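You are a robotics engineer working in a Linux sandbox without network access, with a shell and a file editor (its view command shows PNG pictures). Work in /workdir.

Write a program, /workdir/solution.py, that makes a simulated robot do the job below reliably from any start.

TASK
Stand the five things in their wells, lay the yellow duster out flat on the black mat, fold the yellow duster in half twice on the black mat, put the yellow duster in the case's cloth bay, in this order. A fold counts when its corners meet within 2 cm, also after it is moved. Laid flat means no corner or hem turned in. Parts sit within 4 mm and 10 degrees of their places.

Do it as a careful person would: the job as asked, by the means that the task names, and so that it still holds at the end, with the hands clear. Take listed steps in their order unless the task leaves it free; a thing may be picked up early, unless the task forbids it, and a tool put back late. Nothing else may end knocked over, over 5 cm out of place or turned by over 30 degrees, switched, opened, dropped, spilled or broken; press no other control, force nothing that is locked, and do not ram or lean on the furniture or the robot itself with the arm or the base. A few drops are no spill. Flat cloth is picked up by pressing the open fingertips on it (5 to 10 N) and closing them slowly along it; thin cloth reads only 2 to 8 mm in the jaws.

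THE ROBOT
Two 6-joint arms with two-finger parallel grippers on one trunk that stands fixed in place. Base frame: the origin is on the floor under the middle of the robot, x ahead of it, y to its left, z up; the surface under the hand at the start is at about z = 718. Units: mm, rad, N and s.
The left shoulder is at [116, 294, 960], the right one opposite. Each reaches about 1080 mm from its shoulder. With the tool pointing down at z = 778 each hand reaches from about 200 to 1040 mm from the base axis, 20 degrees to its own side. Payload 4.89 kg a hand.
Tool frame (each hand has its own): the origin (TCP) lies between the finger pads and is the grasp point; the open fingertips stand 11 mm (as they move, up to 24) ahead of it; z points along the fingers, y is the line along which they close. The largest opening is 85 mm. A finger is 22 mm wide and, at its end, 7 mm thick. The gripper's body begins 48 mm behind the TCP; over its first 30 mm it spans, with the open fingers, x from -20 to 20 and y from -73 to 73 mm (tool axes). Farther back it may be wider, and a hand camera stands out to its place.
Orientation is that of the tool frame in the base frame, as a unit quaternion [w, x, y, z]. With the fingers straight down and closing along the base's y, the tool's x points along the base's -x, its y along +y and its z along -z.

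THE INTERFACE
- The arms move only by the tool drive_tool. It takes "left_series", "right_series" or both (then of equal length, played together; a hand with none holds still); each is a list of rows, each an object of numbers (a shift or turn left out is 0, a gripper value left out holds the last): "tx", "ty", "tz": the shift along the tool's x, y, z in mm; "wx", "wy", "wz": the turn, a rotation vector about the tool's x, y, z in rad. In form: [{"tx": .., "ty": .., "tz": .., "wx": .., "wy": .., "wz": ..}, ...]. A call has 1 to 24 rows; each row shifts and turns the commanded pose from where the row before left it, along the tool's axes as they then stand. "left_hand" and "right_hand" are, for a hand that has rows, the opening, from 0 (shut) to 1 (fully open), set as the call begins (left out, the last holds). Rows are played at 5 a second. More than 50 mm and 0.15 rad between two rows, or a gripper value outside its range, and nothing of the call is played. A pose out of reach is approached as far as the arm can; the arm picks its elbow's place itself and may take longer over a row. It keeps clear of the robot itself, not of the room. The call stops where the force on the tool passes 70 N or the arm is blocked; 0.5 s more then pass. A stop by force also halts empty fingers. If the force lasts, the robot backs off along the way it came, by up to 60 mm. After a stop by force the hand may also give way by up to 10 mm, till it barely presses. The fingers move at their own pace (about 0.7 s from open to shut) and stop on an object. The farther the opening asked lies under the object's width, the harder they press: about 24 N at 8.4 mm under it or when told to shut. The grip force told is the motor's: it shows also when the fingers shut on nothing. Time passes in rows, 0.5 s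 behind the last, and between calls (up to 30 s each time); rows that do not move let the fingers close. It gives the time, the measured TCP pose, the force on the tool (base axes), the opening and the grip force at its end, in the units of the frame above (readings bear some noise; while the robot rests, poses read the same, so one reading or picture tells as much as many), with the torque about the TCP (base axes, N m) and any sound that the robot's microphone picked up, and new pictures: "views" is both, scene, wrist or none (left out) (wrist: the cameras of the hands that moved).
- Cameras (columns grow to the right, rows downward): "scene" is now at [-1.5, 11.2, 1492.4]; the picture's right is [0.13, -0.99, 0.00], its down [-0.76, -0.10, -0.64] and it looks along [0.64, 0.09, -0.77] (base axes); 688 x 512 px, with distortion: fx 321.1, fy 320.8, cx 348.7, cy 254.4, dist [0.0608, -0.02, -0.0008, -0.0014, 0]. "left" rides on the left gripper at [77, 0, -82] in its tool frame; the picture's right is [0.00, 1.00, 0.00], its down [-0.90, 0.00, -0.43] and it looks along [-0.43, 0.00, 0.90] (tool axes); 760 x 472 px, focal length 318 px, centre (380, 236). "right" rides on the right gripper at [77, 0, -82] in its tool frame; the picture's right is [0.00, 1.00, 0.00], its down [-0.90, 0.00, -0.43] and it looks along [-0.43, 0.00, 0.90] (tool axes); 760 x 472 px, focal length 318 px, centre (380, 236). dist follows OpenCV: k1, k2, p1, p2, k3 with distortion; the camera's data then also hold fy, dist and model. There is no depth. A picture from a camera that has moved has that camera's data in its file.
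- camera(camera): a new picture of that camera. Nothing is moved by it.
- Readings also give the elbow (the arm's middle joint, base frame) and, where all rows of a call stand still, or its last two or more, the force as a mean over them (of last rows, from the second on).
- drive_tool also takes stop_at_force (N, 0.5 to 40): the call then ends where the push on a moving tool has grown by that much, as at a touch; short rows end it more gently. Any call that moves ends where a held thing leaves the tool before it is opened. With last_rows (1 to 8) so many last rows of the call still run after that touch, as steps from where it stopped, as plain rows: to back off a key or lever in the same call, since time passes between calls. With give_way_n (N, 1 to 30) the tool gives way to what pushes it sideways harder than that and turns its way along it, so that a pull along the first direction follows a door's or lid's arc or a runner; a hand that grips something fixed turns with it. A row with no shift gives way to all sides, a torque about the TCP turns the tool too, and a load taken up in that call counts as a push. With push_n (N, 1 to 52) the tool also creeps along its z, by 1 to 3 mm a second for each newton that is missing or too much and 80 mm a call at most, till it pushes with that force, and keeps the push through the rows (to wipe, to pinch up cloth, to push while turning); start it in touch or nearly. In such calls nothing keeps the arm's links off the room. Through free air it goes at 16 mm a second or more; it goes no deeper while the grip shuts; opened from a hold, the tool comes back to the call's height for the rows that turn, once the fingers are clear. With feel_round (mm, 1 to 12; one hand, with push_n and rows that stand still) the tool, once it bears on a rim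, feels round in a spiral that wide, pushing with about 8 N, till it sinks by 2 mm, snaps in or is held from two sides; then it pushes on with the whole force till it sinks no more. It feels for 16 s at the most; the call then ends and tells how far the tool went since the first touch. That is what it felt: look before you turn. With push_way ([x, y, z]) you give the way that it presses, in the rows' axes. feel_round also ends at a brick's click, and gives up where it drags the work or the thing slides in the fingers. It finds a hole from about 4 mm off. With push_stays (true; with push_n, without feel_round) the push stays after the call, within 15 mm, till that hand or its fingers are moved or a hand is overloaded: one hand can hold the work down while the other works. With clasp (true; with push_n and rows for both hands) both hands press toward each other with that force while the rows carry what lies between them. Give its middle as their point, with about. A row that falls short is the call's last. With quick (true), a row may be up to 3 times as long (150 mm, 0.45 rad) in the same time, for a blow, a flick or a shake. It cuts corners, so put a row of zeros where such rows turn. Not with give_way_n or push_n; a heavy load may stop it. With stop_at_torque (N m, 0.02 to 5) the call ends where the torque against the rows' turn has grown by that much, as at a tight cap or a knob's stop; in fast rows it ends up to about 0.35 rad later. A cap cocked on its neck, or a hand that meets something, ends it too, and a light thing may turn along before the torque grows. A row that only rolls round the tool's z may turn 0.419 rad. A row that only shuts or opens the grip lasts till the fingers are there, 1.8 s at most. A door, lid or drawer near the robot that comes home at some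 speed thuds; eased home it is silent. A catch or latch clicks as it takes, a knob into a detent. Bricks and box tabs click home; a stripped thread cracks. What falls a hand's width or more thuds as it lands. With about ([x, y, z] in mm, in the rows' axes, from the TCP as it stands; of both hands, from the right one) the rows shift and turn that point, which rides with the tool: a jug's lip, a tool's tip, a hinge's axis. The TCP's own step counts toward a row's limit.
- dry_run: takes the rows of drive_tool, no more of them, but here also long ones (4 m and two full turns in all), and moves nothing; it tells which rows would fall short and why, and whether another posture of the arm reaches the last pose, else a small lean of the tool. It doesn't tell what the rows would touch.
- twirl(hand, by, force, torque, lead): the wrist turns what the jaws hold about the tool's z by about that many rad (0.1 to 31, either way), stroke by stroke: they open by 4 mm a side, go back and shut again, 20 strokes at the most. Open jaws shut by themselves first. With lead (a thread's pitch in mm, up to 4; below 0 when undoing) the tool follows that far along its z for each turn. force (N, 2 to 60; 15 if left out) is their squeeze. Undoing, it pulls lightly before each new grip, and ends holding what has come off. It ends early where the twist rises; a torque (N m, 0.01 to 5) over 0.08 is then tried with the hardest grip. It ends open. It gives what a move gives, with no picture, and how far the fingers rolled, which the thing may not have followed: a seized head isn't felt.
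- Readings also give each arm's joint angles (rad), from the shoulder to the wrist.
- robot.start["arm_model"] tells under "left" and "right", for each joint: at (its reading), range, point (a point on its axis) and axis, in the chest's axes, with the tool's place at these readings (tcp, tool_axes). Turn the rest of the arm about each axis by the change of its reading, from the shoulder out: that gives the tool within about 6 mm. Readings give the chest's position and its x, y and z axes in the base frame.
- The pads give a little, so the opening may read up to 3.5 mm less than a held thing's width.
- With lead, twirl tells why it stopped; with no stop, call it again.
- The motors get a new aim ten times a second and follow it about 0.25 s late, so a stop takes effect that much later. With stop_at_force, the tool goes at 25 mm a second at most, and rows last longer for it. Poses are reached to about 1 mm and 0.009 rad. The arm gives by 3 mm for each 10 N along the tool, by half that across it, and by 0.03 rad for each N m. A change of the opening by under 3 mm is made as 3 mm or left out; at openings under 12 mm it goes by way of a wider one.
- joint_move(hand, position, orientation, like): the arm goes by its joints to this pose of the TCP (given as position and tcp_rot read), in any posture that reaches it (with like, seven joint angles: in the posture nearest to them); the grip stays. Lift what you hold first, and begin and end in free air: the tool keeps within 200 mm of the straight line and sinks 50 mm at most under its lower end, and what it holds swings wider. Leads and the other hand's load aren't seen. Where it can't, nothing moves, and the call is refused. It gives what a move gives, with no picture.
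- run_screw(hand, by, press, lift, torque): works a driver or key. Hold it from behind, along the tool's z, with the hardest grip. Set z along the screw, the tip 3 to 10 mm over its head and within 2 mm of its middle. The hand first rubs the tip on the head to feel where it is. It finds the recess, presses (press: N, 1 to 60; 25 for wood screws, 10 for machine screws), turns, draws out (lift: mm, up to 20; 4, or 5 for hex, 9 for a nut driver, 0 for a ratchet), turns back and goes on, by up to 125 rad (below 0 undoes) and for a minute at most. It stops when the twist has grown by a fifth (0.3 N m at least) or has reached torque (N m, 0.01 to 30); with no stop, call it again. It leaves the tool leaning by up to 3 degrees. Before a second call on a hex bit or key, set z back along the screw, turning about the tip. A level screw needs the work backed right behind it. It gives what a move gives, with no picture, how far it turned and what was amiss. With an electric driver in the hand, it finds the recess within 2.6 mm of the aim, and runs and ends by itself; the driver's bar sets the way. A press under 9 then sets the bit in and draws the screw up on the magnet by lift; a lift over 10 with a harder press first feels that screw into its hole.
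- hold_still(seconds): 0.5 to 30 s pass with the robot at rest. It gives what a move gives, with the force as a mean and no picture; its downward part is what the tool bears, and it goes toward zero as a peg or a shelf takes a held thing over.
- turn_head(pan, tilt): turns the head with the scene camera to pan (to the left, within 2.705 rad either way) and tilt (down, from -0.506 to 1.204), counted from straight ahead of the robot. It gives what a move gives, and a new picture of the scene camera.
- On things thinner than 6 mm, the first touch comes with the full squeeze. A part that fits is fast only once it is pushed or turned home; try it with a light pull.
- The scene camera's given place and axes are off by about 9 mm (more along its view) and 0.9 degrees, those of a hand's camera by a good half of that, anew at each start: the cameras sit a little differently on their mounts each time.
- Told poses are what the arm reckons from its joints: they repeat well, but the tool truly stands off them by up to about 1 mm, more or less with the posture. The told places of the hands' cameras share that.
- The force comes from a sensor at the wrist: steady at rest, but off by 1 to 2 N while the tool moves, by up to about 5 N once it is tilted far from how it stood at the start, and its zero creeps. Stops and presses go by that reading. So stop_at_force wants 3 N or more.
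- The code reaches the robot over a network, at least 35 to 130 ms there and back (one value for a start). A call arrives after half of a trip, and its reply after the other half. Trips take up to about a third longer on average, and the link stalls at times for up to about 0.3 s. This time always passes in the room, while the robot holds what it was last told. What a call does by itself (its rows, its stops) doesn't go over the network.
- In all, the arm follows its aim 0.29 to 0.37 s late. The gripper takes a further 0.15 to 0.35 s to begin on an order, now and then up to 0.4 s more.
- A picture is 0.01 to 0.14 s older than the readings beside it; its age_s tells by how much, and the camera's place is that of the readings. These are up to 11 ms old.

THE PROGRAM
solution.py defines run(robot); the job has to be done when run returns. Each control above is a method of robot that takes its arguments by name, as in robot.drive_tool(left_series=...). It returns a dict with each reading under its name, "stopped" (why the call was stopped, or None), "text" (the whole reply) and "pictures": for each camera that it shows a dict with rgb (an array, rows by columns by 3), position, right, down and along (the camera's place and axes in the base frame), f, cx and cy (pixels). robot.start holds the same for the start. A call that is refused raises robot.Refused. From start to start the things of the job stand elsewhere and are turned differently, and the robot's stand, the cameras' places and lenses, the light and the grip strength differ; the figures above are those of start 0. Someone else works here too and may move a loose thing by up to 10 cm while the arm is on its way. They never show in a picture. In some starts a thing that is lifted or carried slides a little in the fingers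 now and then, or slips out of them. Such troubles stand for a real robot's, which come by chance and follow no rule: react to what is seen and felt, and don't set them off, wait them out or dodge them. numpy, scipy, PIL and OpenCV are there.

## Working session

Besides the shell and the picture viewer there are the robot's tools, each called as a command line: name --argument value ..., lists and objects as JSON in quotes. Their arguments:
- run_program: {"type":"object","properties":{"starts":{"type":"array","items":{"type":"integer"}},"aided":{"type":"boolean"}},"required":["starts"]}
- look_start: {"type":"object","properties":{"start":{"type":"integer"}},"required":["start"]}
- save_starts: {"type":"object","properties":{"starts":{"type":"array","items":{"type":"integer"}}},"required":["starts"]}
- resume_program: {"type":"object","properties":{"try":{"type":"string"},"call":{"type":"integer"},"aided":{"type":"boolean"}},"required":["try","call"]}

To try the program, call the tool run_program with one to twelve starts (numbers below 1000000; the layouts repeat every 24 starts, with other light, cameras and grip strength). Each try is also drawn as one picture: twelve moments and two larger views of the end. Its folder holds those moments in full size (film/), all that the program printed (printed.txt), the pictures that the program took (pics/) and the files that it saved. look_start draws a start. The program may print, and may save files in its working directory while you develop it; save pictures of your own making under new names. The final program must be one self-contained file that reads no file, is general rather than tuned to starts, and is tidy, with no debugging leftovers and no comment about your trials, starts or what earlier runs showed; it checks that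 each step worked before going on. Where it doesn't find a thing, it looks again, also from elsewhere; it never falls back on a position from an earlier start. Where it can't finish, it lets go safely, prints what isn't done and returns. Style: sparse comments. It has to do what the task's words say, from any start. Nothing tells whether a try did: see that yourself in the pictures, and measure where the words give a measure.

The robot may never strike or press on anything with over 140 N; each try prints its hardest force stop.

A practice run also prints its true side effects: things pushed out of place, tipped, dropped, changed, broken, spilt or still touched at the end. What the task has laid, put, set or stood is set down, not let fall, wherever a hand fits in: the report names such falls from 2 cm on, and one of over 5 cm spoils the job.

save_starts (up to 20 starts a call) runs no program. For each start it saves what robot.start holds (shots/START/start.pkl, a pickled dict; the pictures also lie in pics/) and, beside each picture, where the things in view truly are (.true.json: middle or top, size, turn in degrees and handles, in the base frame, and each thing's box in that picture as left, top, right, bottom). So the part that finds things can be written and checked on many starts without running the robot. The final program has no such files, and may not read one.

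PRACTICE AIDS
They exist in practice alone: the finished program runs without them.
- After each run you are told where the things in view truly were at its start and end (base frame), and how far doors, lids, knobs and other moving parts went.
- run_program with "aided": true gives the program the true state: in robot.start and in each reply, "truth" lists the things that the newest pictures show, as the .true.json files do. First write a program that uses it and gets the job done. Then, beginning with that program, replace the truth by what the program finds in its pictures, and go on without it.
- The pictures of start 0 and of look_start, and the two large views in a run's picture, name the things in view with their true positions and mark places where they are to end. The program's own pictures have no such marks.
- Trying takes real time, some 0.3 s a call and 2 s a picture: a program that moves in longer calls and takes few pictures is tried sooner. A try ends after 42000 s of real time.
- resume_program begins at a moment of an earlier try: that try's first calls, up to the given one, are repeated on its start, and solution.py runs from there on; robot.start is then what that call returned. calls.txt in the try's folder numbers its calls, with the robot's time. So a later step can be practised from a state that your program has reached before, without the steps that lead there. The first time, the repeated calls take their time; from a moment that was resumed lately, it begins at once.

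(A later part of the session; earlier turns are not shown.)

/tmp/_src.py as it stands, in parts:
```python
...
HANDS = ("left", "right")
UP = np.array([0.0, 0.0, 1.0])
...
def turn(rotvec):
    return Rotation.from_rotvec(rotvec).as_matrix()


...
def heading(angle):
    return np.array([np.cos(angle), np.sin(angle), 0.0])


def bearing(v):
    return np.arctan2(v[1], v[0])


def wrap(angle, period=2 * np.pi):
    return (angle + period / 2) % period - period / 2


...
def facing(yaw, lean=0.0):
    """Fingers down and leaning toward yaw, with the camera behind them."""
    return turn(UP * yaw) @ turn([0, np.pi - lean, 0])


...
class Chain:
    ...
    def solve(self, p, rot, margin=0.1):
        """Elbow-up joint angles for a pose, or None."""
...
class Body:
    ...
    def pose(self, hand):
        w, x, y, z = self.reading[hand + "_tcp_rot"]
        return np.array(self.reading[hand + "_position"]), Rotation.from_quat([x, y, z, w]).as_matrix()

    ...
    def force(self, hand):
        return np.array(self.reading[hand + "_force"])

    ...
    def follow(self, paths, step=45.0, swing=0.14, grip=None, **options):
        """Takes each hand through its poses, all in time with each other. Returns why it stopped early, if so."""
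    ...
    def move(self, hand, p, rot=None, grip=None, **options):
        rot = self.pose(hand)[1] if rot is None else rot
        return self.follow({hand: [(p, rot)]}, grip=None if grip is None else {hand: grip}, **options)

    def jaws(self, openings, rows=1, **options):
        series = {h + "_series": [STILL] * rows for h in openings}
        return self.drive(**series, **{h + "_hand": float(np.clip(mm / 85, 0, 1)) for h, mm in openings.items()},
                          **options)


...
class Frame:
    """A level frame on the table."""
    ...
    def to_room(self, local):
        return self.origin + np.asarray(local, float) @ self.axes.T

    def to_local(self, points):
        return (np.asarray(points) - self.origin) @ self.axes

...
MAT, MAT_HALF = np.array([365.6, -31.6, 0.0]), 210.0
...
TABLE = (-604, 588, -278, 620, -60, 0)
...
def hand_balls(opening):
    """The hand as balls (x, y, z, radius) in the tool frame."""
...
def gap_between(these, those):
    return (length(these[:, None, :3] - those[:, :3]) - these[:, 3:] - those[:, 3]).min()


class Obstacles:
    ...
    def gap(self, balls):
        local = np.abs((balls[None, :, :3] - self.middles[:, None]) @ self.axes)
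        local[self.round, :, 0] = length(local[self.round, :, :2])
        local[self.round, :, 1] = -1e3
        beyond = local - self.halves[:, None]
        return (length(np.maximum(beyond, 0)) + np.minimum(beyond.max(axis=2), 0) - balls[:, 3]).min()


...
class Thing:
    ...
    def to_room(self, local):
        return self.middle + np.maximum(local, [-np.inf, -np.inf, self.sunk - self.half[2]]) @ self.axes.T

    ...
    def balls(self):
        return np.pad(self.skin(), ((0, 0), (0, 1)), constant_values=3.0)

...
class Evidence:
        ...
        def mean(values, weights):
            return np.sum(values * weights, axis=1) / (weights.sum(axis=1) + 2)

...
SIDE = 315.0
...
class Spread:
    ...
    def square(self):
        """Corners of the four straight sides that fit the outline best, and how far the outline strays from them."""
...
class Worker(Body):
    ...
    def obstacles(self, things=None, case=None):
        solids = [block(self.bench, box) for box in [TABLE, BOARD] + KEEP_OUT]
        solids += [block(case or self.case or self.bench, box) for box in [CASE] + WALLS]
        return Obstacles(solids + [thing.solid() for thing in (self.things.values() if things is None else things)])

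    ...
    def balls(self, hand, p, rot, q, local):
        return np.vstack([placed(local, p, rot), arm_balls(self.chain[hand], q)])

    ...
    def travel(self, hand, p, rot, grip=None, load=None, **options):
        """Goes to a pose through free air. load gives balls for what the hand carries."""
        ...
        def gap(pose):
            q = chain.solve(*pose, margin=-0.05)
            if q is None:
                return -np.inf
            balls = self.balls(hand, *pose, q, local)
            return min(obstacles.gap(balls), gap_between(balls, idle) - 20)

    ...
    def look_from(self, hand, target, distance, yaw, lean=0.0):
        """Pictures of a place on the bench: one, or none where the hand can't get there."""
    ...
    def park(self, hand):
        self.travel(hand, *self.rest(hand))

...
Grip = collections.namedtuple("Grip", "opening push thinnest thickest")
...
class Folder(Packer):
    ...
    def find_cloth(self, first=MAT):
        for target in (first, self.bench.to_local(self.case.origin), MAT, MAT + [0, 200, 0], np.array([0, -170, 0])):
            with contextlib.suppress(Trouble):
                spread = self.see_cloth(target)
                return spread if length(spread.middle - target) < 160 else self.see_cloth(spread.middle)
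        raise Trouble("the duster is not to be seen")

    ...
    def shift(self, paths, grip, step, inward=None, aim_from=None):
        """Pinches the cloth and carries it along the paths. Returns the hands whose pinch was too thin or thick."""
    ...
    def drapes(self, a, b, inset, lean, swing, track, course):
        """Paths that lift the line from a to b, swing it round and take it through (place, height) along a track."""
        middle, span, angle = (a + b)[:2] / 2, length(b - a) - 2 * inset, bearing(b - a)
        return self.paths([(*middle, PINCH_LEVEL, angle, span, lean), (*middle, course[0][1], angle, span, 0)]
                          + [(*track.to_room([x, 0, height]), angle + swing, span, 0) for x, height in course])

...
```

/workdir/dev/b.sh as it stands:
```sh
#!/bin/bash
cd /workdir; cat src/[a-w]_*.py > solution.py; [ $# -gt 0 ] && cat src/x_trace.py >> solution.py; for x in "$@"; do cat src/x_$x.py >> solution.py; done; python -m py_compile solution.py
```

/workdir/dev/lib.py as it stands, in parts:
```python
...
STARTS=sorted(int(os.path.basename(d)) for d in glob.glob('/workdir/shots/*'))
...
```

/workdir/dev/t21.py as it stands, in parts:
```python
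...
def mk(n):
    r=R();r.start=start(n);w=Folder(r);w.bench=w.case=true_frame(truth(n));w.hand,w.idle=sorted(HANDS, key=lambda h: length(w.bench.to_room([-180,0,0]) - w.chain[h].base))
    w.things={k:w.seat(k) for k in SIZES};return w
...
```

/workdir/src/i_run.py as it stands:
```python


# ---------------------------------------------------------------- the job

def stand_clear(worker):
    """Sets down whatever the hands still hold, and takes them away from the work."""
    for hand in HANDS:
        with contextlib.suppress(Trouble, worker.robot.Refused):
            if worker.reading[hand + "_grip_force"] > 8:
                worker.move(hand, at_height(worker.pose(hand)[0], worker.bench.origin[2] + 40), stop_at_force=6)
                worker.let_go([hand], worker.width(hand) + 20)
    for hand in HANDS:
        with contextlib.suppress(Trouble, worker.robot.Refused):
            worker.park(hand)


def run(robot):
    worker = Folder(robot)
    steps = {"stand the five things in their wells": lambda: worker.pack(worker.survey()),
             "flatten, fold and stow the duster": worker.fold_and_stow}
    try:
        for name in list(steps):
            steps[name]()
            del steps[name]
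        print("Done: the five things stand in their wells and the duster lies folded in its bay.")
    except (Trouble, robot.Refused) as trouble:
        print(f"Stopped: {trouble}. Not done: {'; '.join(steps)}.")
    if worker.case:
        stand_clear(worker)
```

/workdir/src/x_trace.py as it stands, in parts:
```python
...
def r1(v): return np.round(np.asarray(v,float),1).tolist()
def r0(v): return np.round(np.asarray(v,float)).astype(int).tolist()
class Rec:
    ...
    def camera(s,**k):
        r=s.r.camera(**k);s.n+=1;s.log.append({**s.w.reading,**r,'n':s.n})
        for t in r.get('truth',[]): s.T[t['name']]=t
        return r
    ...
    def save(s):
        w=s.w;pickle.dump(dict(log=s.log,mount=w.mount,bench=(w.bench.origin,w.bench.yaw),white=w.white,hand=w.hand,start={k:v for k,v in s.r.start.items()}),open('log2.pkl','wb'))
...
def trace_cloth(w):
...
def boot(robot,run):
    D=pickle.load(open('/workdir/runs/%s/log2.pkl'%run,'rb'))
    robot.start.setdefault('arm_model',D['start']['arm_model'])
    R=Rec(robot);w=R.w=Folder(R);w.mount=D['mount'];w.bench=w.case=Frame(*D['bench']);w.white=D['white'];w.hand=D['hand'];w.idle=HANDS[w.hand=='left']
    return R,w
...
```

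```bash
cd /workdir; ls runs | tr '\n' ' ' | cut -c1-3000
```

```text
003_start0 004_start0 006_start0 007_start0 008_start0 009_start0 010_start0 011_start0 012_start0 013_start0 014_start0 015_start0 016_start0 017_start0 019_start1 019_start10 019_start11 019_start14 019_start16 019_start19 019_start2 019_start21 019_start22 019_start23 019_start3 019_start5 020_start22 021_start0 021_start5 021_start7 022_start1 022_start10 022_start14 022_start19 022_start21 022_start22 023_start0 023_start1 023_start16 023_start2 023_start22 023_start3 024_start0 024_start1 024_start16 024_start2 024_start22 024_start3 025_start0 026_start1 026_start16 026_start2 026_start29 026_start31 026_start36 027_start100 027_start101 027_start102 027_start103 027_start104 027_start105 027_start106 027_start107 027_start110 027_start117 027_start118 027_start119 030_start106 031_start100 031_start103 031_start104 031_start107 031_start118 031_start119 031_start2005 031_start2009 031_start2011 031_start2021 031_start2024 031_start2028 032_start106 033_start106 034_start106 035_start106 036_start106 037_start100 037_start1001 037_start1002 037_start1004 037_start1006 037_start1008 037_start107 037_start119 037_start2005 037_start2013 037_start2016 037_start2021 038_start1008 039_start1008 040_start1008 041_start1008 042_start1008 043_start1008 044_start1008 045_start1008 046_start1008 047_start1008 048_start1008 049_start1008 050_start1008 051_start1002 051_start1004 051_start1006 051_start119 051_start2021 051_start3000 051_start3001 051_start3002 051_start3003 051_start3004 051_start3005 051_start47 
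```

View /workdir/runs/051_start3003/film.png

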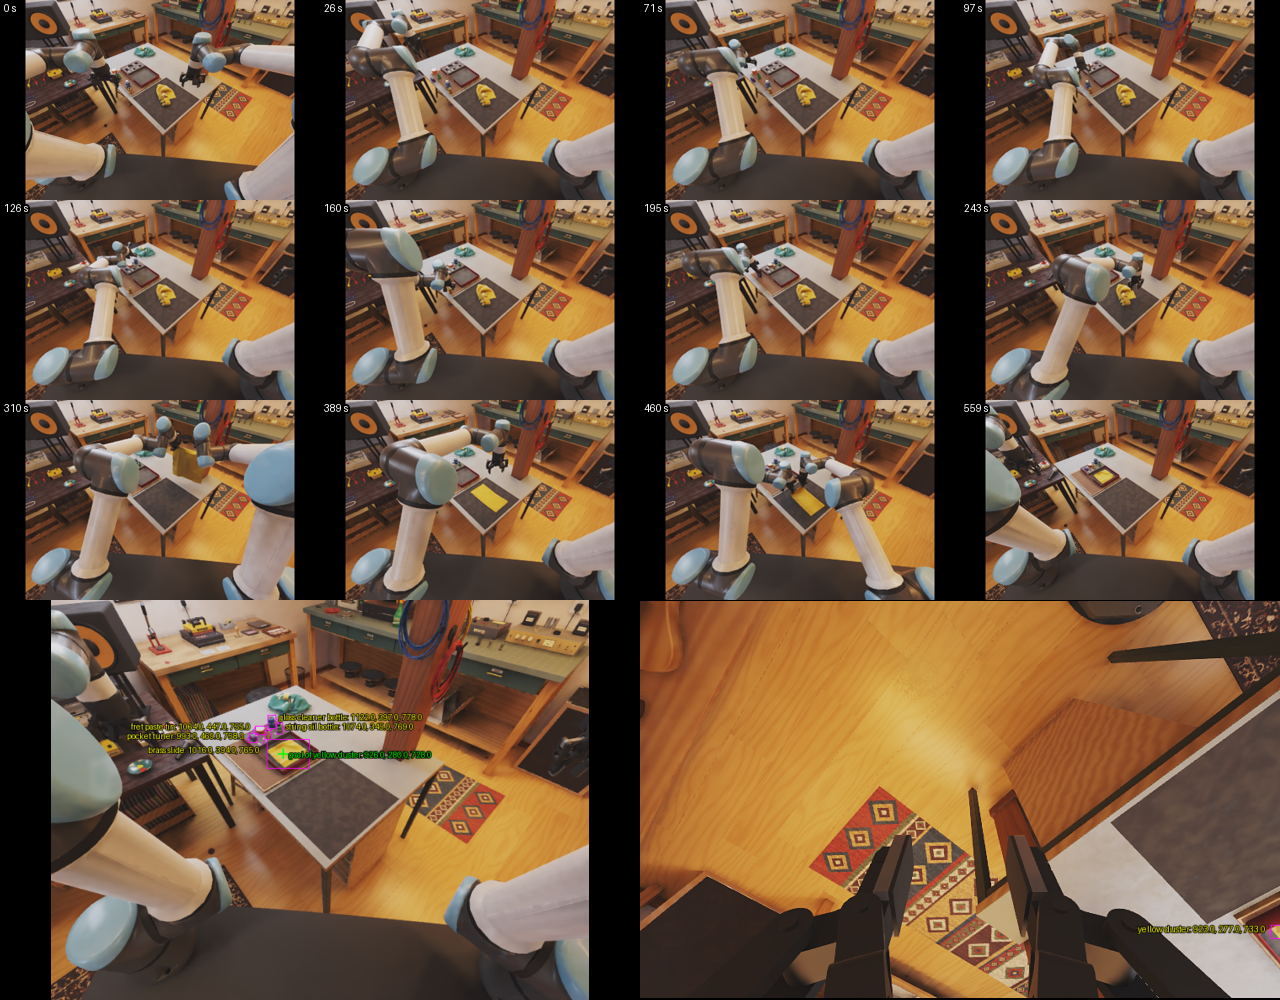

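```bash
cd /workdir; for s in 1002 1004 2021 3000 3001 3005 47; do echo == $s; grep -A2 'carry bal left' runs/051_start$s/trace.txt | grep -v '^--' | cut -d' ' -f3- | sed 's/carry bal //; s/pinch//' | grep -v '^carry' | cut -c1-110 | head -12; done
```

```text
== 1002
left 0.1@2.0 -0.2@2.2 -0.2@2.2 -0.1@2.2 0.1@1.8 -0.3@2.4 0.0@2.7 1.7@4.9
right -0.6@1.9 -0.1@1.7 -0.1@1.7 -0.0@1.7 -0.2@1.7 -0.1@1.8 -0.7@2.5 0.5@3.4
 [('l', [124, -31, 27], 9.6), ('r', [122, 88, 27], 6.0)]
left 0.4@1.9 0.2@2.1 -0.4@2.4 -0.4@2.4 -0.1@2.2 -0.6@2.3 -0.3@2.5 0.4@4.1
right -0.7@1.9 -0.1@1.6 -0.0@1.6 -0.1@1.6 -0.3@1.4 0.3@1.3 0.3@2.2 0.9@3.8
 [('l', [124, -30, 28], 5.2), ('r', [122, 91, 27], 4.3)]
left -0.3@1.9 -0.4@2.0 0.2@1.7 -0.2@1.8 0.4@1.9 -0.7@2.5 0.2@2.9 0.2@4.5
right -1.2@2.0 -0.1@1.9 -0.3@1.9 -0.1@1.6 -0.1@1.6 -0.4@1.9 -0.5@2.2 0.8@3.1
 [('l', [122, -30, 28], 2.9), ('r', [121, 91, 27], 4.0)]
left -0.2@2.1 -0.2@2.1 -0.2@2.1 0.5@1.9 -0.2@2.3 -0.0@2.7 0.3@2.9 0.7@4.9
right -0.5@1.8 -0.4@1.8 -0.0@1.7 -0.2@1.7 -0.2@1.5 -0.0@1.5 0.1@2.2 1.6@4.1
 [('l', [122, -29, 28], 8.4), ('r', [120, 89, 27], 7.2)]
== 1004
left 0.3@2.4 0.3@2.4 0.2@2.4 -0.2@2.7 -0.1@2.5 -0.0@3.2 1.2@3.7 0.7@5.8
right -0.9@1.4 -0.3@1.1 -0.3@1.1 0.5@0.8 -0.6@1.1 0.1@1.2 0.3@1.7 0.0@3.1
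 [('l', [126, -28, 26], 2.8), ('r', [124, 93, 26], 8.0)]
left 0.2@2.0 0.1@2.1 0.1@2.1 0.0@2.2 -0.1@2.1 -0.4@2.5 0.5@3.1 0.6@4.7
right -1.1@1.7 -0.8@1.1 -0.3@1.0 -0.5@0.8 -0.2@0.6 -0.1@0.6 0.2@1.1 0.0@2.7
 [('l', [124, -29, 27], 2.4), ('r', [121, 91, 26], 4.9)]
left 0.2@2.1 0.2@2.2 0.1@2.2 0.3@2.2 -0.2@2.5 -0.2@3.1 0.1@3.5 0.1@4.7
right -0.7@1.8 -0.4@1.7 0.1@1.5 -0.0@1.5 -0.6@1.2 -0.2@1.5 0.1@1.7 -0.9@2.9
 [('l', [124, -30, 27], 3.1), ('r', [122, 91, 26], 5.9)]
left 0.3@2.1 0.2@2.1 0.3@2.1 -0.2@2.4 -0.2@1.9 -0.4@2.2 -0.0@2.8 0.5@4.0
right -0.4@1.8 0.1@1.6 -0.1@1.5 -0.3@1.8 0.2@1.6 -0.4@1.8 -0.7@2.3 0.8@3.5
 [('l', [119, -28, 27], 5.6), ('r', [115, 92, 26], 6.3)]
== 2021
left -0.5@1.9 -0.2@1.6 0.0@1.5 0.1@1.3 -0.6@1.6 -0.2@1.4 0.2@2.1 0.6@3.8
right -0.9@1.9 -0.0@1.5 0.1@1.5 -0.0@1.5 0.2@1.4 0.2@2.2 0.3@3.0 -1.0@4.8
 [('l', [124, -29, 27], 11.3), ('r', [125, 94, 27], 4.9)]
left -0.3@2.1 -0.2@2.1 -0.3@2.1 0.3@1.9 -0.3@2.0 -0.4@1.9 -0.3@2.4 -0.0@3.4
right -0.8@1.7 0.1@1.5 0.2@1.5 -0.5@1.6 -1.1@1.4 0.1@1.2 -0.1@1.6 1.0@3.3
 [('l', [125, -26, 28], 3.2), ('r', [125, 95, 27], 3.5)]
left 0.1@2.1 0.4@2.1 -0.3@2.3 -0.2@2.3 0.4@2.1 0.0@2.7 0.5@3.5 1.3@5.2
right -1.0@1.7 -0.3@1.3 0.5@1.2 -0.5@1.4 -0.1@1.4 -0.1@1.2 0.6@2.1 -0.4@3.8
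 [('l', [123, -27, 27], 6.7), ('r', [123, 95, 27], 7.2)]
left -0.2@3.3 0.1@3.4 -0.2@3.4 0.1@3.3 0.3@3.8 0.6@4.5 1.0@5.6 1.3@7.8
 [('l', [22, 0, 26], 10.4)]
== 3000
left -0.1@2.2 0.2@1.9 0.2@2.1 -0.0@2.0 0.6@2.6 -0.2@3.3 0.7@3.9 0.2@5.9
right -0.9@2.1 0.3@1.5 -0.3@1.6 -0.5@1.7 0.3@1.4 0.0@1.8 -0.2@2.4 -0.2@4.0
 [('l', [125, -25, 26], 7.2), ('r', [125, 91, 26], 3.2)]
left -0.1@2.0 -0.0@2.1 -0.1@2.1 -0.1@2.1 -0.0@2.1 0.1@2.1 -0.3@3.0 0.7@4.2
right -0.4@1.7 0.2@1.8 0.2@1.8 -0.5@1.9 -0.3@1.6 -0.1@1.7 0.3@2.7 1.2@4.3
 [('l', [124, -23, 27], 3.2), ('r', [122, 96, 26], 7.9)]
left -0.1@1.8 -0.2@1.8 -0.0@1.7 -0.1@1.7 -0.3@1.7 -0.5@1.9 -0.3@2.2 1.4@3.4
right -0.9@1.7 -0.5@1.5 -0.2@1.3 -0.3@1.3 0.1@0.9 0.4@1.7 0.1@2.1 -0.8@3.9
 [('l', [118, -20, 27], 4.9), ('r', [115, 100, 26], 10.8)]
== 3001
left -0.3@2.0 0.1@2.1 0.1@1.9 -0.0@1.9 -0.2@2.1 -0.4@2.4 0.2@2.6 1.3@4.6
right -0.8@1.8 -0.1@1.5 -0.2@1.5 0.2@1.3 -0.4@1.5 -0.1@1.6 -0.1@2.0 0.0@3.5
 [('l', [124, -34, 27], 12.5), ('r', [121, 86, 26], 2.9)]
== 3005
left 0.6@2.1 0.2@2.3 0.1@2.3 0.1@2.3 -0.4@2.8 0.4@2.9 0.7@4.3 0.7@6.1
right -1.0@1.6 -0.3@1.3 -0.4@1.2 0.1@1.1 -0.1@1.4 -0.1@1.5 -0.2@2.0 -0.4@3.0
 [('l', [121, -33, 28], 4.4), ('r', [123, 88, 29], 4.4)]
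left -0.7@3.7 0.2@3.3 0.4@3.3 0.2@3.2 -0.2@3.6 -0.1@4.1 0.5@5.0 0.4@6.4
 [('l', [28, 19, 27], 5.5)]
left 0.0@2.1 0.0@2.2 -0.0@2.1 -0.1@2.2 -0.0@2.2 0.1@2.5 -0.6@3.4 1.1@4.1
right -0.8@1.6 -0.5@1.3 -0.0@1.3 -0.0@1.2 -0.4@1.1 0.0@1.1 -0.4@1.8 0.2@2.8
 [('l', [120, -34, 28], 9.7), ('r', [121, 88, 28], 5.5)]
left 0.9@2.2 0.5@2.3 -0.4@2.8 -0.3@2.6 -0.2@2.4 -0.7@2.7 0.6@2.9 0.5@5.2
right -0.9@1.5 -0.5@1.2 -0.4@1.2 -0.1@1.0 -0.1@1.3 -0.4@1.1 0.3@1.6 -0.3@2.8
 [('l', [118, -35, 28], 11.3), ('r', [118, 87, 28], 4.4)]
left 0.1@1.9 0.1@1.9 0.0@2.1 -0.1@2.1 0.2@1.9 -0.7@2.5 1.2@2.7 2.1@5.0
== 47
left -0.1@1.9 -0.0@1.9 -0.1@1.9 -0.1@1.9 -0.3@2.0 -0.5@1.9 -0.8@2.2 -0.7@2.9
right -0.5@1.9 -0.5@1.9 0.2@1.6 0.4@1.6 -0.2@1.9 -0.0@2.1 0.7@2.8 -0.8@4.4
 [('l', [124, -27, 27], 3.5), ('r', [119, 93, 27], 3.2)]
left 0.1@2.1 0.2@2.1 0.1@2.2 0.0@2.2 -0.0@2.1 -0.0@2.7 0.2@3.5 1.6@5.1
right -1.0@1.8 -0.7@1.4 0.3@1.1 0.4@1.1 -0.3@1.4 -0.2@1.6 0.2@2.2 1.2@3.7
 [('l', [126, -31, 27], 9.6), ('r', [120, 89, 27], 5.1)]
left -0.3@1.9 -0.3@1.9 -0.2@1.6 0.1@1.5 0.1@1.6 -0.3@2.0 0.6@2.4 0.4@3.9
right -1.3@1.9 -1.2@1.3 -0.4@1.0 0.2@1.0 0.1@0.8 -0.6@1.4 0.2@1.5 -0.4@2.9
 [('l', [125, -26, 26], 2.9), ('r', [122, 94, 27], 4.8)]
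left -0.0@2.4 -0.0@2.4 -0.1@2.3 0.0@2.3 0.0@2.2 -0.1@2.6 0.3@3.1 -0.1@4.7
right -0.8@1.9 -0.5@1.5 0.2@1.4 0.3@1.4 -0.1@1.5 -0.2@2.0 -0.2@2.5 0.4@3.6
 [('l', [124, -30, 27], 5.1), ('r', [119, 88, 27], 6.1)]
```

```bash
cd /workdir && sed -n 1,60p src/c_space.py && grep -n "def hand_balls" -A48 src/c_space.py && cat dev/t21.py | head -30
```

```text
# ---------------------------------------------------------------- the bench

# Sizes in the bench frame: origin on the table under the cloth bay's middle, x toward the mat, y toward the back.
MAT, MAT_HALF = np.array([365.6, -31.6, 0.0]), 210.0
BOARD_TOP, BAY_FLOOR, WELL_FLOOR, FOAM_TOP = 12.0, 17.0, 24.0, 42.5
RIM, RIM_HALF = (-68.5, 0.2, 44.5, (374.4, 223.3)), 0.9
TABLE = (-604, 588, -278, 620, -60, 0)
BOARD = (-280, 140, -239, 121, 0, BOARD_TOP)
CASE = (-258, 121, -115, 115, 0, BAY_FLOOR)
BAY = (-113, 113, -109, 109)
WALLS = [(-258, -113, -115, 115, 0, 44), (113, 121, -115, 115, 0, 44),
         (-113, 113, -115, -109, 0, 44), (-113, 113, 109, 115, 0, 44)]
KEEP_OUT = [(270, 480, 335, 620, 0, 1500), (-1200, -215, -1200, -298, -60, 48), (-1200, -330, -1200, -300, 0, 110)]
WELLS = {"tin": (-215.4, -12.3, 52.8), "tuner": (-184.3, -78.1, 43.1, 25.1), "slide": (-144.6, -12.1, 24.9),
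         "oil": (-147.8, 64.9, 29.7), "cleaner": (-217.8, 64.7, 38.8)}


def inside(points, box, grow=0.0):
    x, y = points[..., 0], points[..., 1]
    return (x > box[0] - grow) & (x < box[1] + grow) & (y > box[2] - grow) & (y < box[3] + grow)


def on_mat(points, grow=0.0):
    return np.abs(points - MAT)[..., :2].max(axis=-1) < MAT_HALF + grow


def tip_reach(opening):
    """How far the fingertips stand ahead of the TCP."""
    return np.sqrt(57.15 ** 2 - (opening / 2 - 5) ** 2) - 33


def hand_balls(opening):
    """The hand as balls (x, y, z, radius) in the tool frame."""
    half, tip = opening / 2, tip_reach(opening)
    finger = [(x, half + 3.7, tip - back, 3.7) for x in (-8, 0, 8) for back in (3, 11, 19, 27)]
    finger += [(x, y, z, r) for x in (-7, 7) for y, z, r in (
        (half + 8, tip - 38, 8), (half + 18, tip - 56, 13), (half * 0.6 + 38, -50 - half / 2, 13), (52, -85, 17),
        (15, -68, 15))]
    finger = np.array(finger)
    return np.vstack([finger, finger * [1, -1, 1, 1], [(0, 0, z, 43) for z in (-110, -150, -195, -242)],
                      [(80, 0, -93, 31), (50, 0, -110, 22)]])


def placed(balls, p, rot):
    return np.column_stack([p + balls[:, :3] @ rot.T, balls[:, 3]])


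def arm_balls(chain, q):
    _, _, points, axes = chain.forward(q)
    elbow = points[2] + axes[2] * 131
    links = [(points[0], points[1], 3, 62), (points[1], elbow, 9, 54), (elbow, points[2], 3, 57),
             (points[2], points[3], 9, 42), (points[3] - axes[3] * 20, points[4], 5, 44),
             (points[4] - axes[4] * 10, points[4] + axes[4] * 110, 4, 44)]
    return np.vstack([np.column_stack([np.linspace(a, b, n), np.full(n, r)]) for a, b, n, r in links])


def gap_between(these, those):
    return (length(these[:, None, :3] - those[:, :3]) - these[:, 3:] - those[:, 3]).min()
34:def hand_balls(opening):
35-    """The hand as balls (x, y, z, radius) in the tool frame."""
36-    half, tip = opening / 2, tip_reach(opening)
37-    finger = [(x, half + 3.7, tip - back, 3.7) for x in (-8, 0, 8) for back in (3, 11, 19, 27)]
38-    finger += [(x, y, z, r) for x in (-7, 7) for y, z, r in (
39-        (half + 8, tip - 38, 8), (half + 18, tip - 56, 13), (half * 0.6 + 38, -50 - half / 2, 13), (52, -85, 17),
40-        (15, -68, 15))]
41-    finger = np.array(finger)
42-    return np.vstack([finger, finger * [1, -1, 1, 1], [(0, 0, z, 43) for z in (-110, -150, -195, -242)],
43-                      [(80, 0, -93, 31), (50, 0, -110, 22)]])
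44-
45-
46-def placed(balls, p, rot):
47-    return np.column_stack([p + balls[:, :3] @ rot.T, balls[:, 3]])
48-
49-
50-def arm_balls(chain, q):
51-    _, _, points, axes = chain.forward(q)
52-    elbow = points[2] + axes[2] * 131
53-    links = [(points[0], points[1], 3, 62), (points[1], elbow, 9, 54), (elbow, points[2], 3, 57),
54-             (points[2], points[3], 9, 42), (points[3] - axes[3] * 20, points[4], 5, 44),
55-             (points[4] - axes[4] * 10, points[4] + axes[4] * 110, 4, 44)]
56-    return np.vstack([np.column_stack([np.linspace(a, b, n), np.full(n, r)]) for a, b, n, r in links])
57-
58-
59-def gap_between(these, those):
60-    return (length(these[:, None, :3] - those[:, :3]) - these[:, 3:] - those[:, 3]).min()
61-
62-
63-class Obstacles:
64-    """Boxes and cylinders, each given as (middle, axes, half sizes, whether round)."""
65-
66-    def __init__(self, solids):
67-        self.middles, self.axes, self.halves, self.round = (np.array(part) for part in zip(*solids))
68-
69-    def gap(self, balls):
70-        local = np.abs((balls[None, :, :3] - self.middles[:, None]) @ self.axes)
71-        local[self.round, :, 0] = length(local[self.round, :, :2])
72-        local[self.round, :, 1] = -1e3
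73-        beyond = local - self.halves[:, None]
74-        return (length(np.maximum(beyond, 0)) + np.minimum(beyond.max(axis=2), 0) - balls[:, 3]).min()
75-
76-
77-def block(frame, box):
78-    low, high = np.array(box[::2], float), np.array(box[1::2], float)
79-    return frame.to_room((low + high) / 2), frame.axes, (high - low) / 2, False
80-
81-
82-def sketch(points, slant, level):
exec(open('/workdir/dev/lib.py').read())
class R: pass
def mk(n):
    r=R();r.start=start(n);w=Folder(r);w.bench=w.case=true_frame(truth(n));w.hand,w.idle=sorted(HANDS, key=lambda h: length(w.bench.to_room([-180,0,0]) - w.chain[h].base))
    w.things={k:w.seat(k) for k in SIZES};return w
def best(w,row,splay):
    b=-99
    for sides in((-1,1),(1,-1)):
        for P in itertools.product(*(w.hand_paths(h,s,splay,[row]) for h,s in zip(HANDS,sides))):
            b=max(b,gap_between(*[w.balls(h,*p[0],hand_balls(0)) for h,p in zip(HANDS,P)]))
    return b
if __name__=='__main__':
  W=[mk(n) for n in STARTS]
  for h in HANDS: c=W[0].chain[h];print(h,((c.points-c.base)@c.axes[1]).round())
  for name,(x,y,h,a) in dict(right=(272,0,120,90),right_b=(272,80,120,90),right_f=(272,-80,120,90),mid90=(0,40,26,90),left90=(-100,20,42,90),front=(0,-296,120,0),front_l=(-60,-296,120,0),front_r=(80,-296,120,0),mid0=(0,0,26,0)).items():
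    for sp in(0.1,0.2,0.3,0.4):
        print(name,sp,np.percentile([best(w,(MAT[0]+x,MAT[1]+y,h,np.radians(a),116,0),sp) for w in W],[3,10,25,50,90]).round())
```

```bash
cd /workdir && cp -r src /tmp/src_051 && cp -r src dev/src_051 && for s in 1004 3000 3002 3003 3004 1002; do grep -m1 'cloth [0-9]* 0 ' runs/051_start$s/trace.txt | cut -c1-170; done; sed -n 2p runs/051_start3002/calls.txt | cut -c1-200
cat > src/x_e.py <<'EOF'
def fold_over(w,spread,over):
    corners = spread.square()[0]
    middles = (corners + np.roll(corners, 1, axis=0)) / 2
    a,b = min([middles[::2], middles[1::2]], key=lambda line: abs(line[1] - line[0])[1])
    track = Frame([TABLE[1]+over-SIDE/2,MAT[1]+90,0], np.pi/2)
    edge = TABLE[2]-track.origin[1]
    course = [(edge - 50, 205), (edge - 45, 120), (edge + 40, 95)]
    for paths in w.drapes(a, b, 20, 0, wrap(-bearing(b - a),np.pi), track, course + [(-60, 62), (0, 42)]):
        return w.shift(paths, Grip(44, 6, 0.6, 6), 22)
def corners(w): return r0(w.bench.to_local(w.robot.T['yellow duster']['own_corners']))
def run(robot):
    R,w=boot(robot,'051_start3002');trace_cloth(w);S=w.find_cloth()
    fold_over(w,S,32);S=w.find_cloth();print(corners(w))
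    w.park('left')
    for yaw,lean in ((np.pi/2,0.9),(np.pi,0.9)): w.look_from('right',np.array([590,-60,0]),170,yaw,lean)
    R.save();print(open('trace.txt').read())
EOF
dev/b.sh e
```

```text
292 t765/1145 cloth 7 0 area 1.004 stray 3.1 [314, 318, 315, 312] ([[-163, 151, 1], [152, 155, 3], [151, -162, 1], [-163, -159, 1]], 1.0, 8, [315.0, 445.2])
284 t688/1071 cloth 6 0 area 1.007 stray 4.1 [318, 317, 313, 312] ([[-163, 154, 0], [-165, -153, 2], [152, -157, 0], [148, 158, 12]], 1.0, 12, [316.0, 443.2])
184 t436/747 cloth 5 0 area 0.999 stray 6.7 [317, 318, 311, 311] ([[142, -171, 1], [-166, -150, 11], [-159, 151, 3], [151, 146, 1]], 0.98, 13, [310.8, 441.1])
153 t344/583 cloth 3 0 area 0.985 stray 8.9 [309, 315, 315, 308] ([[-160, -186, 0], [-164, 128, 2], [149, 126, 0], [142, -184, 4]], 0.98, 15, [313.4, 439.5])
150 t351/591 cloth 3 0 area 1.005 stray 3.2 [312, 316, 318, 314] ([[-153, -186, 3], [-144, 130, 4], [173, 117, 2], [150, -192, 18]], 1.0, 18, [316.0, 444.6])
142 t303/523 cloth 3 0 area 0.998 stray 6.1 [317, 315, 312, 313] ([[151, 161, 3], [152, -149, 2], [-160, -153, 2], [-156, 162, 2]], 0.99, 11, [312.6, 442.0])
2 7.7 s drive_tool
```

resume_program --try "051_start3002" --call 184 --aided true

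```text
start 3002: the program ran to its end; ended at 499 s after 27 calls; force stops 0; side effects: none; picture: runs/052_start3002/film.png
truly, at the start (base frame, mm): brass slide middle [891.0, 712.0, 771.0], turned -7.0 degrees; fret paste tin middle [745.0, 631.0, 757.0], turned 176.0 degrees; pocket tuner middle [695.0, 530.0, 764.0], turned 135.0 degrees; gloss cleaner bottle middle [848.0, 615.0, 784.0], turned 31.0 degrees; string oil bottle middle [640.0, 504.0, 775.0], turned 66.0 degrees; yellow duster middle [562.0, 133.0, 749.0], its own corners [[488.0, 71.0, 730.0], [568.0, 127.0, 732.0], [678.0, 170.0, 730.0], [555.0, 33.0, 730.0]], 30% lying open; black mat top [541.0, 158.0, 729.0], turned 41.0 degrees; case's cloth bay top [836.0, 375.0, 746.0], turned -139.0 degrees; coiled lead middle [794.0, -272.0, 1139.0], turned -49.0 degrees; coiled lead middle [795.0, -138.0, 1289.0], turned -139.0 degrees; care case job board middle [850.0, 465.0, 735.0], turned -139.0 degrees
truly, at the end (base frame, mm): brass slide middle [938.0, 480.0, 783.0], turned -28.0 degrees; fret paste tin middle [990.0, 527.0, 773.0], turned 83.0 degrees; pocket tuner middle [923.0, 556.0, 776.0], turned 41.0 degrees; gloss cleaner bottle middle [1042.0, 470.0, 796.0], turned 21.0 degrees; string oil bottle middle [991.0, 424.0, 787.0], turned 46.0 degrees; yellow duster middle [543.0, 169.0, 730.0], its own corners [[322.0, 192.0, 730.0], [567.0, 380.0, 740.0], [761.0, 149.0, 732.0], [524.0, -52.0, 730.0]], 98% lying open; black mat top [541.0, 158.0, 729.0], turned 41.0 degrees; case's cloth bay top [836.0, 375.0, 746.0], turned -139.0 degrees
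truly, parts that move: cassette winder crank turns from 0 (shut) to 360 (open) degrees: -0 at the start, -0 to -0 on the way, -0 at the end
[[507, -203, 1], [199, -182, 11], [206, 120, 3], [517, 114, 1]]
11 t459/18 cloth 1 0 area 0.999 stray 6.2 [316, 318, 311, 311] ([[142, -171, 1], [-166, -150, 11], [-159, 151, 3], [151, 146, 1]], 0.98, 13, [310.8, 441.1])
22 t482/36 cloth 2 0 area 0.999 stray 6.7 [317, 318, 311, 311] ([[142, -171, 1], [-166, -150, 11], [-159, 151, 3], [151, 146, 1]], 0.98, 13, [310.8, 441.1])
25 t491/47    SHORT right hand out of reach, approached as far as the arm can: row 22 (row 22: the arm would meet the robot's body; short by 4.0 mm and 0.0 rad)
```

```bash
cd /workdir && cat > dev/t30.py <<'EOF'
__name__='x';exec(open('/workdir/dev/t21.py').read())
def states(w,h,side,splay,row):
    x,y,z,angle,span,lean=row
    for roll in (side>0,side<0):
        rot=turn(UP*(w.bench.yaw+angle))@turn([lean,0,0])@turn([0,splay*side,0])@facing(np.pi*roll)
        p=w.bench.to_room([x,y,z]+heading(angle)*(span/2+18*splay)*side)
        q=w.chain[h].solve(p,rot,margin=0.05)
        if q is not None and q[2]>0.25: yield roll==(side>0),w.balls(h,p,rot,q,hand_balls(60)),q
def best2(w,row,splay):
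    b=(-99,0,0,0)
    for sides in((-1,1),(1,-1)):
        for P in itertools.product(*(states(w,h,s,splay,row) for h,s in zip(HANDS,sides))):
            n=len(hand_balls(60))
            B=np.vstack([np.vstack([p[1][:n],p[1][-14:]]) for p in P])
            if all(p[0] for p in P): b=max(b,(gap_between(*[p[1] for p in P]),(B[:,0]-B[:,3]).min(),-max(abs(np.cos(p[2][4])) for p in P),w.obstacles().gap(B)))
    return b
if 1:
  W=[mk(n) for n in STARTS]
  print(np.percentile([w.bench.to_room([588,-278,0]) for w in W],[0,10,50,90,100],axis=0).round())
  print(np.percentile([w.bench.to_room([588,0,0]) for w in W],[0,10,50,90,100],axis=0).round())
  for y in (-20,60):
   for lean in (-0.8,-1.1,-1.4):
    for sp in(0.3,0.45):
        r=np.array([best2(w,(615,y,15,np.pi/2,116,lean),sp) for w in W]);ok=r[:,0]>-99
        print(y,lean,sp,ok.mean().round(2),*[np.percentile(r[ok,k],[3,10,50]).round(2 if k==2 else 0) for k in range(3)])
  print(turn(UP*np.pi/2)@turn([-.8,0,0])@facing(0)[:,2])
EOF
python dev/t30.py
```

```text
[[ 189. -560.  710.]
 [ 242. -137.  713.]
 [ 266.   -1.  722.]
 [ 319.  144.  728.]
 [ 385.  328.  730.]]
[[ 239. -750.  710.]
 [ 422. -332.  713.]
 [ 467. -180.  722.]
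 [ 532.  -41.  728.]
 [ 601.   52.  730.]]
-20 -0.8 0.3 0.99 [95. 95. 95.] [224. 282. 311.] [-0.75 -0.74 -0.73]
-20 -0.8 0.45 0.99 [97. 97. 97.] [191. 261. 284.] [-0.78 -0.77 -0.72]
-20 -1.1 0.3 0.99 [95. 95. 95.] [235. 290. 321.] [-0.9  -0.9  -0.89]
-20 -1.1 0.45 0.99 [97. 97. 97.] [225. 272. 301.] [-0.91 -0.91 -0.89]
-20 -1.4 0.3 0.47 [-21.   5.  15.] [190. 249. 324.] [-0.95 -0.95 -0.84]
-20 -1.4 0.45 0.61 [-37. -13.  97.] [207. 249. 304.] [-0.95 -0.95 -0.84]
60 -0.8 0.3 0.99 [95. 95. 95.] [255. 337. 367.] [-0.75 -0.75 -0.73]
60 -0.8 0.45 0.99 [97. 97. 97.] [234. 321. 343.] [-0.78 -0.77 -0.71]
60 -1.1 0.3 0.99 [95. 95. 95.] [266. 345. 379.] [-0.9  -0.9  -0.89]
60 -1.1 0.45 0.99 [97. 97. 97.] [255. 327. 358.] [-0.91 -0.91 -0.88]
60 -1.4 0.3 0.19 [-22. -22.  -1.] [186. 215. 380.] [-0.95 -0.94 -0.79]
60 -1.4 0.45 0.36 [-37.   8.  97.] [186. 281. 333.] [-0.94 -0.94 -0.92]
[ 0.72 -0.   -0.7 ]
```

```bash
cd /workdir && sed -i 's/for lean in (-0.8,-1.1,-1.4)/for lean in (0,0.5,0.8,1.1,1.4)/' dev/t30.py && python dev/t30.py | tail -21
```

```text
 [ 467. -180.  722.]
 [ 532.  -41.  728.]
 [ 601.   52.  730.]]
-20 0 0.3 0.99 [38. 39. 92.] [ 99. 203. 218.] [-0.28 -0.26 -0.2 ]
-20 0 0.45 0.99 [64. 82. 97.] [ 89. 181. 195.] [-0.41 -0.36 -0.28]
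-20 0.5 0.3 0.77 [ 1. 18. 72.] [ -4.  75. 152.] [-0.54 -0.54 -0.53]
-20 0.5 0.45 0.69 [63. 87. 97.] [ 50. 126. 139.] [-0.61 -0.61 -0.59]
-20 0.8 0.3 0.9 [-38. -36.  22.] [ -7.  87. 121.] [-0.75 -0.75 -0.74]
-20 0.8 0.45 0.66 [-34. -30.  84.] [ 31.  83. 102.] [-0.78 -0.78 -0.77]
-20 1.1 0.3 0.84 [-13.  -7.  16.] [ 20.  71. 106.] [-0.9 -0.9 -0.9]
-20 1.1 0.45 0.83 [-38.  20.  68.] [-15.  23.  85.] [-0.91 -0.91 -0.91]
-20 1.4 0.3 0.03 [-36. -34. -21.] [21. 22. 29.] [-0.86 -0.86 -0.85]
-20 1.4 0.45 0.07 [-46. -38. -18.] [-60. -33.  14.] [-0.93 -0.88 -0.8 ]
60 0 0.3 0.99 [28. 28. 74.] [116. 255. 275.] [-0.26 -0.24 -0.18]
60 0 0.45 0.99 [76. 96. 97.] [100. 235. 252.] [-0.39 -0.33 -0.24]
60 0.5 0.3 0.74 [10. 14. 45.] [-30. 112. 207.] [-0.54 -0.54 -0.54]
60 0.5 0.45 0.69 [81. 85. 97.] [ 72. 116. 197.] [-0.61 -0.61 -0.59]
60 0.8 0.3 0.81 [-28. -22.  16.] [-32.  96. 175.] [-0.75 -0.75 -0.75]
60 0.8 0.45 0.59 [-11.  -5.  85.] [ 80. 130. 156.] [-0.78 -0.78 -0.77]
60 1.1 0.3 0.73 [-5.  1. 12.] [ 70. 117. 153.] [-0.9 -0.9 -0.9]
60 1.1 0.45 0.83 [-43.  34.  74.] [-13.  71. 139.] [-0.91 -0.91 -0.91]Traceback (most recent call last):
  File "/workdir/dev/t30.py", line 25, in <module>
    print(y,lean,sp,ok.mean().round(2),*[np.percentile(r[ok,k],[3,10,50]).round(2 if k==2 else 0) for k in range(3)])
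                                         ~~~~~~~~~~~~~^^^^^^^^^^^^^^^^^^^
    return _quantile_unchecked(
        a, q, axis, out, overwrite_input, method, keepdims, weights)
    return _ureduce(a,
                    func=_quantile_ureduce_func,
    ...<5 lines>...
                    overwrite_input=overwrite_input,
                    method=method)
    r = func(a, **kwargs)
    result = _quantile(arr,
                       quantiles=q,
    ...<2 lines>...
                       out=out,
                       weights=wgt)
    previous = arr[previous_indexes]
               ~~~^^^^^^^^^^^^^^^^^^
IndexError: index 0 is out of bounds for axis 0 with size 0
```

```bash
cd /workdir; for s in 1004 3000 3003 1002; do grep -m1 'cloth [0-9]* 1 ' runs/051_start$s/trace.txt | cut -c1-170; done
cat > src/x_e.py <<'EOF'
def corners(w): w.robot.camera(camera='left');return w.bench.to_local(w.robot.T['yellow duster']['own_corners'])
def run(robot):
    R,w=boot(robot,'051_start3003');C=corners(w);print(r0(C));h='left'
    for k,(push,step) in enumerate([(2,5),(4,5),(8,5),(16,5),(32,5),(8,1.7),(8,20),(4,1.7)]):
        s=(-1)**k;x=np.sort(C[:,0]*s)[-2:].mean()*s-40*s
        p,rot=w.bench.to_room([x,C[:,1].mean()+70,26]),facing(w.bench.yaw+np.pi/2)
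        w.travel(h,p+UP*40,rot,grip=0);w.follow({h:[(p+UP*12,rot),(p+UP*5,rot),(p+UP*2,rot),(p+UP*2,rot),(p+UP*2,rot)]},step=20);f0=w.force(h)
        w.jaws({h:0},rows=4,push_n=push);p=w.pose(h)[0]
        w.move(h,p+w.bench.axes[:,0]*39*s,step=step,push_n=push);f=(w.force(h)-f0)@w.bench.axes;d=(w.pose(h)[0]-p)@w.bench.axes
        w.move(h,w.pose(h)[0]+UP*50,step=15);D=corners(w);print(push,step,r1(f),r1(d),r0((D-C)[:,0]*s));C=D
EOF
dev/b.sh e
```

```text
313 t823/1268 cloth 8 1 area 0.512 stray 3.0 [319, 158, 317, 159] ([[-157, -47, 1], [161, -45, 1], [161, -45, 2], [-154, -50, 1]], 0.5, 7, [4.0, 318.4])
305 t748/1184 cloth 7 1 area 0.517 stray 2.2 [319, 158, 321, 159] ([[-157, -49, 5], [-155, -51, 8], [161, -49, 2], [161, -46, 0]], 0.5, 10, [4.2, 318.5])
174 t403/709 cloth 4 1 area 0.512 stray 3.7 [320, 158, 315, 159] ([[-157, -49, 2], [-156, -47, 0], [162, -43, 1], [159, -45, 4]], 0.5, 10, [5.1, 319.5])
163 t360/627 cloth 4 1 area 0.515 stray 5.0 [318, 159, 318, 160] ([[160, -48, 2], [155, -49, 3], [-157, -53, 4], [-156, -48, 2]], 0.51, 13, [5.9, 317.5])
```

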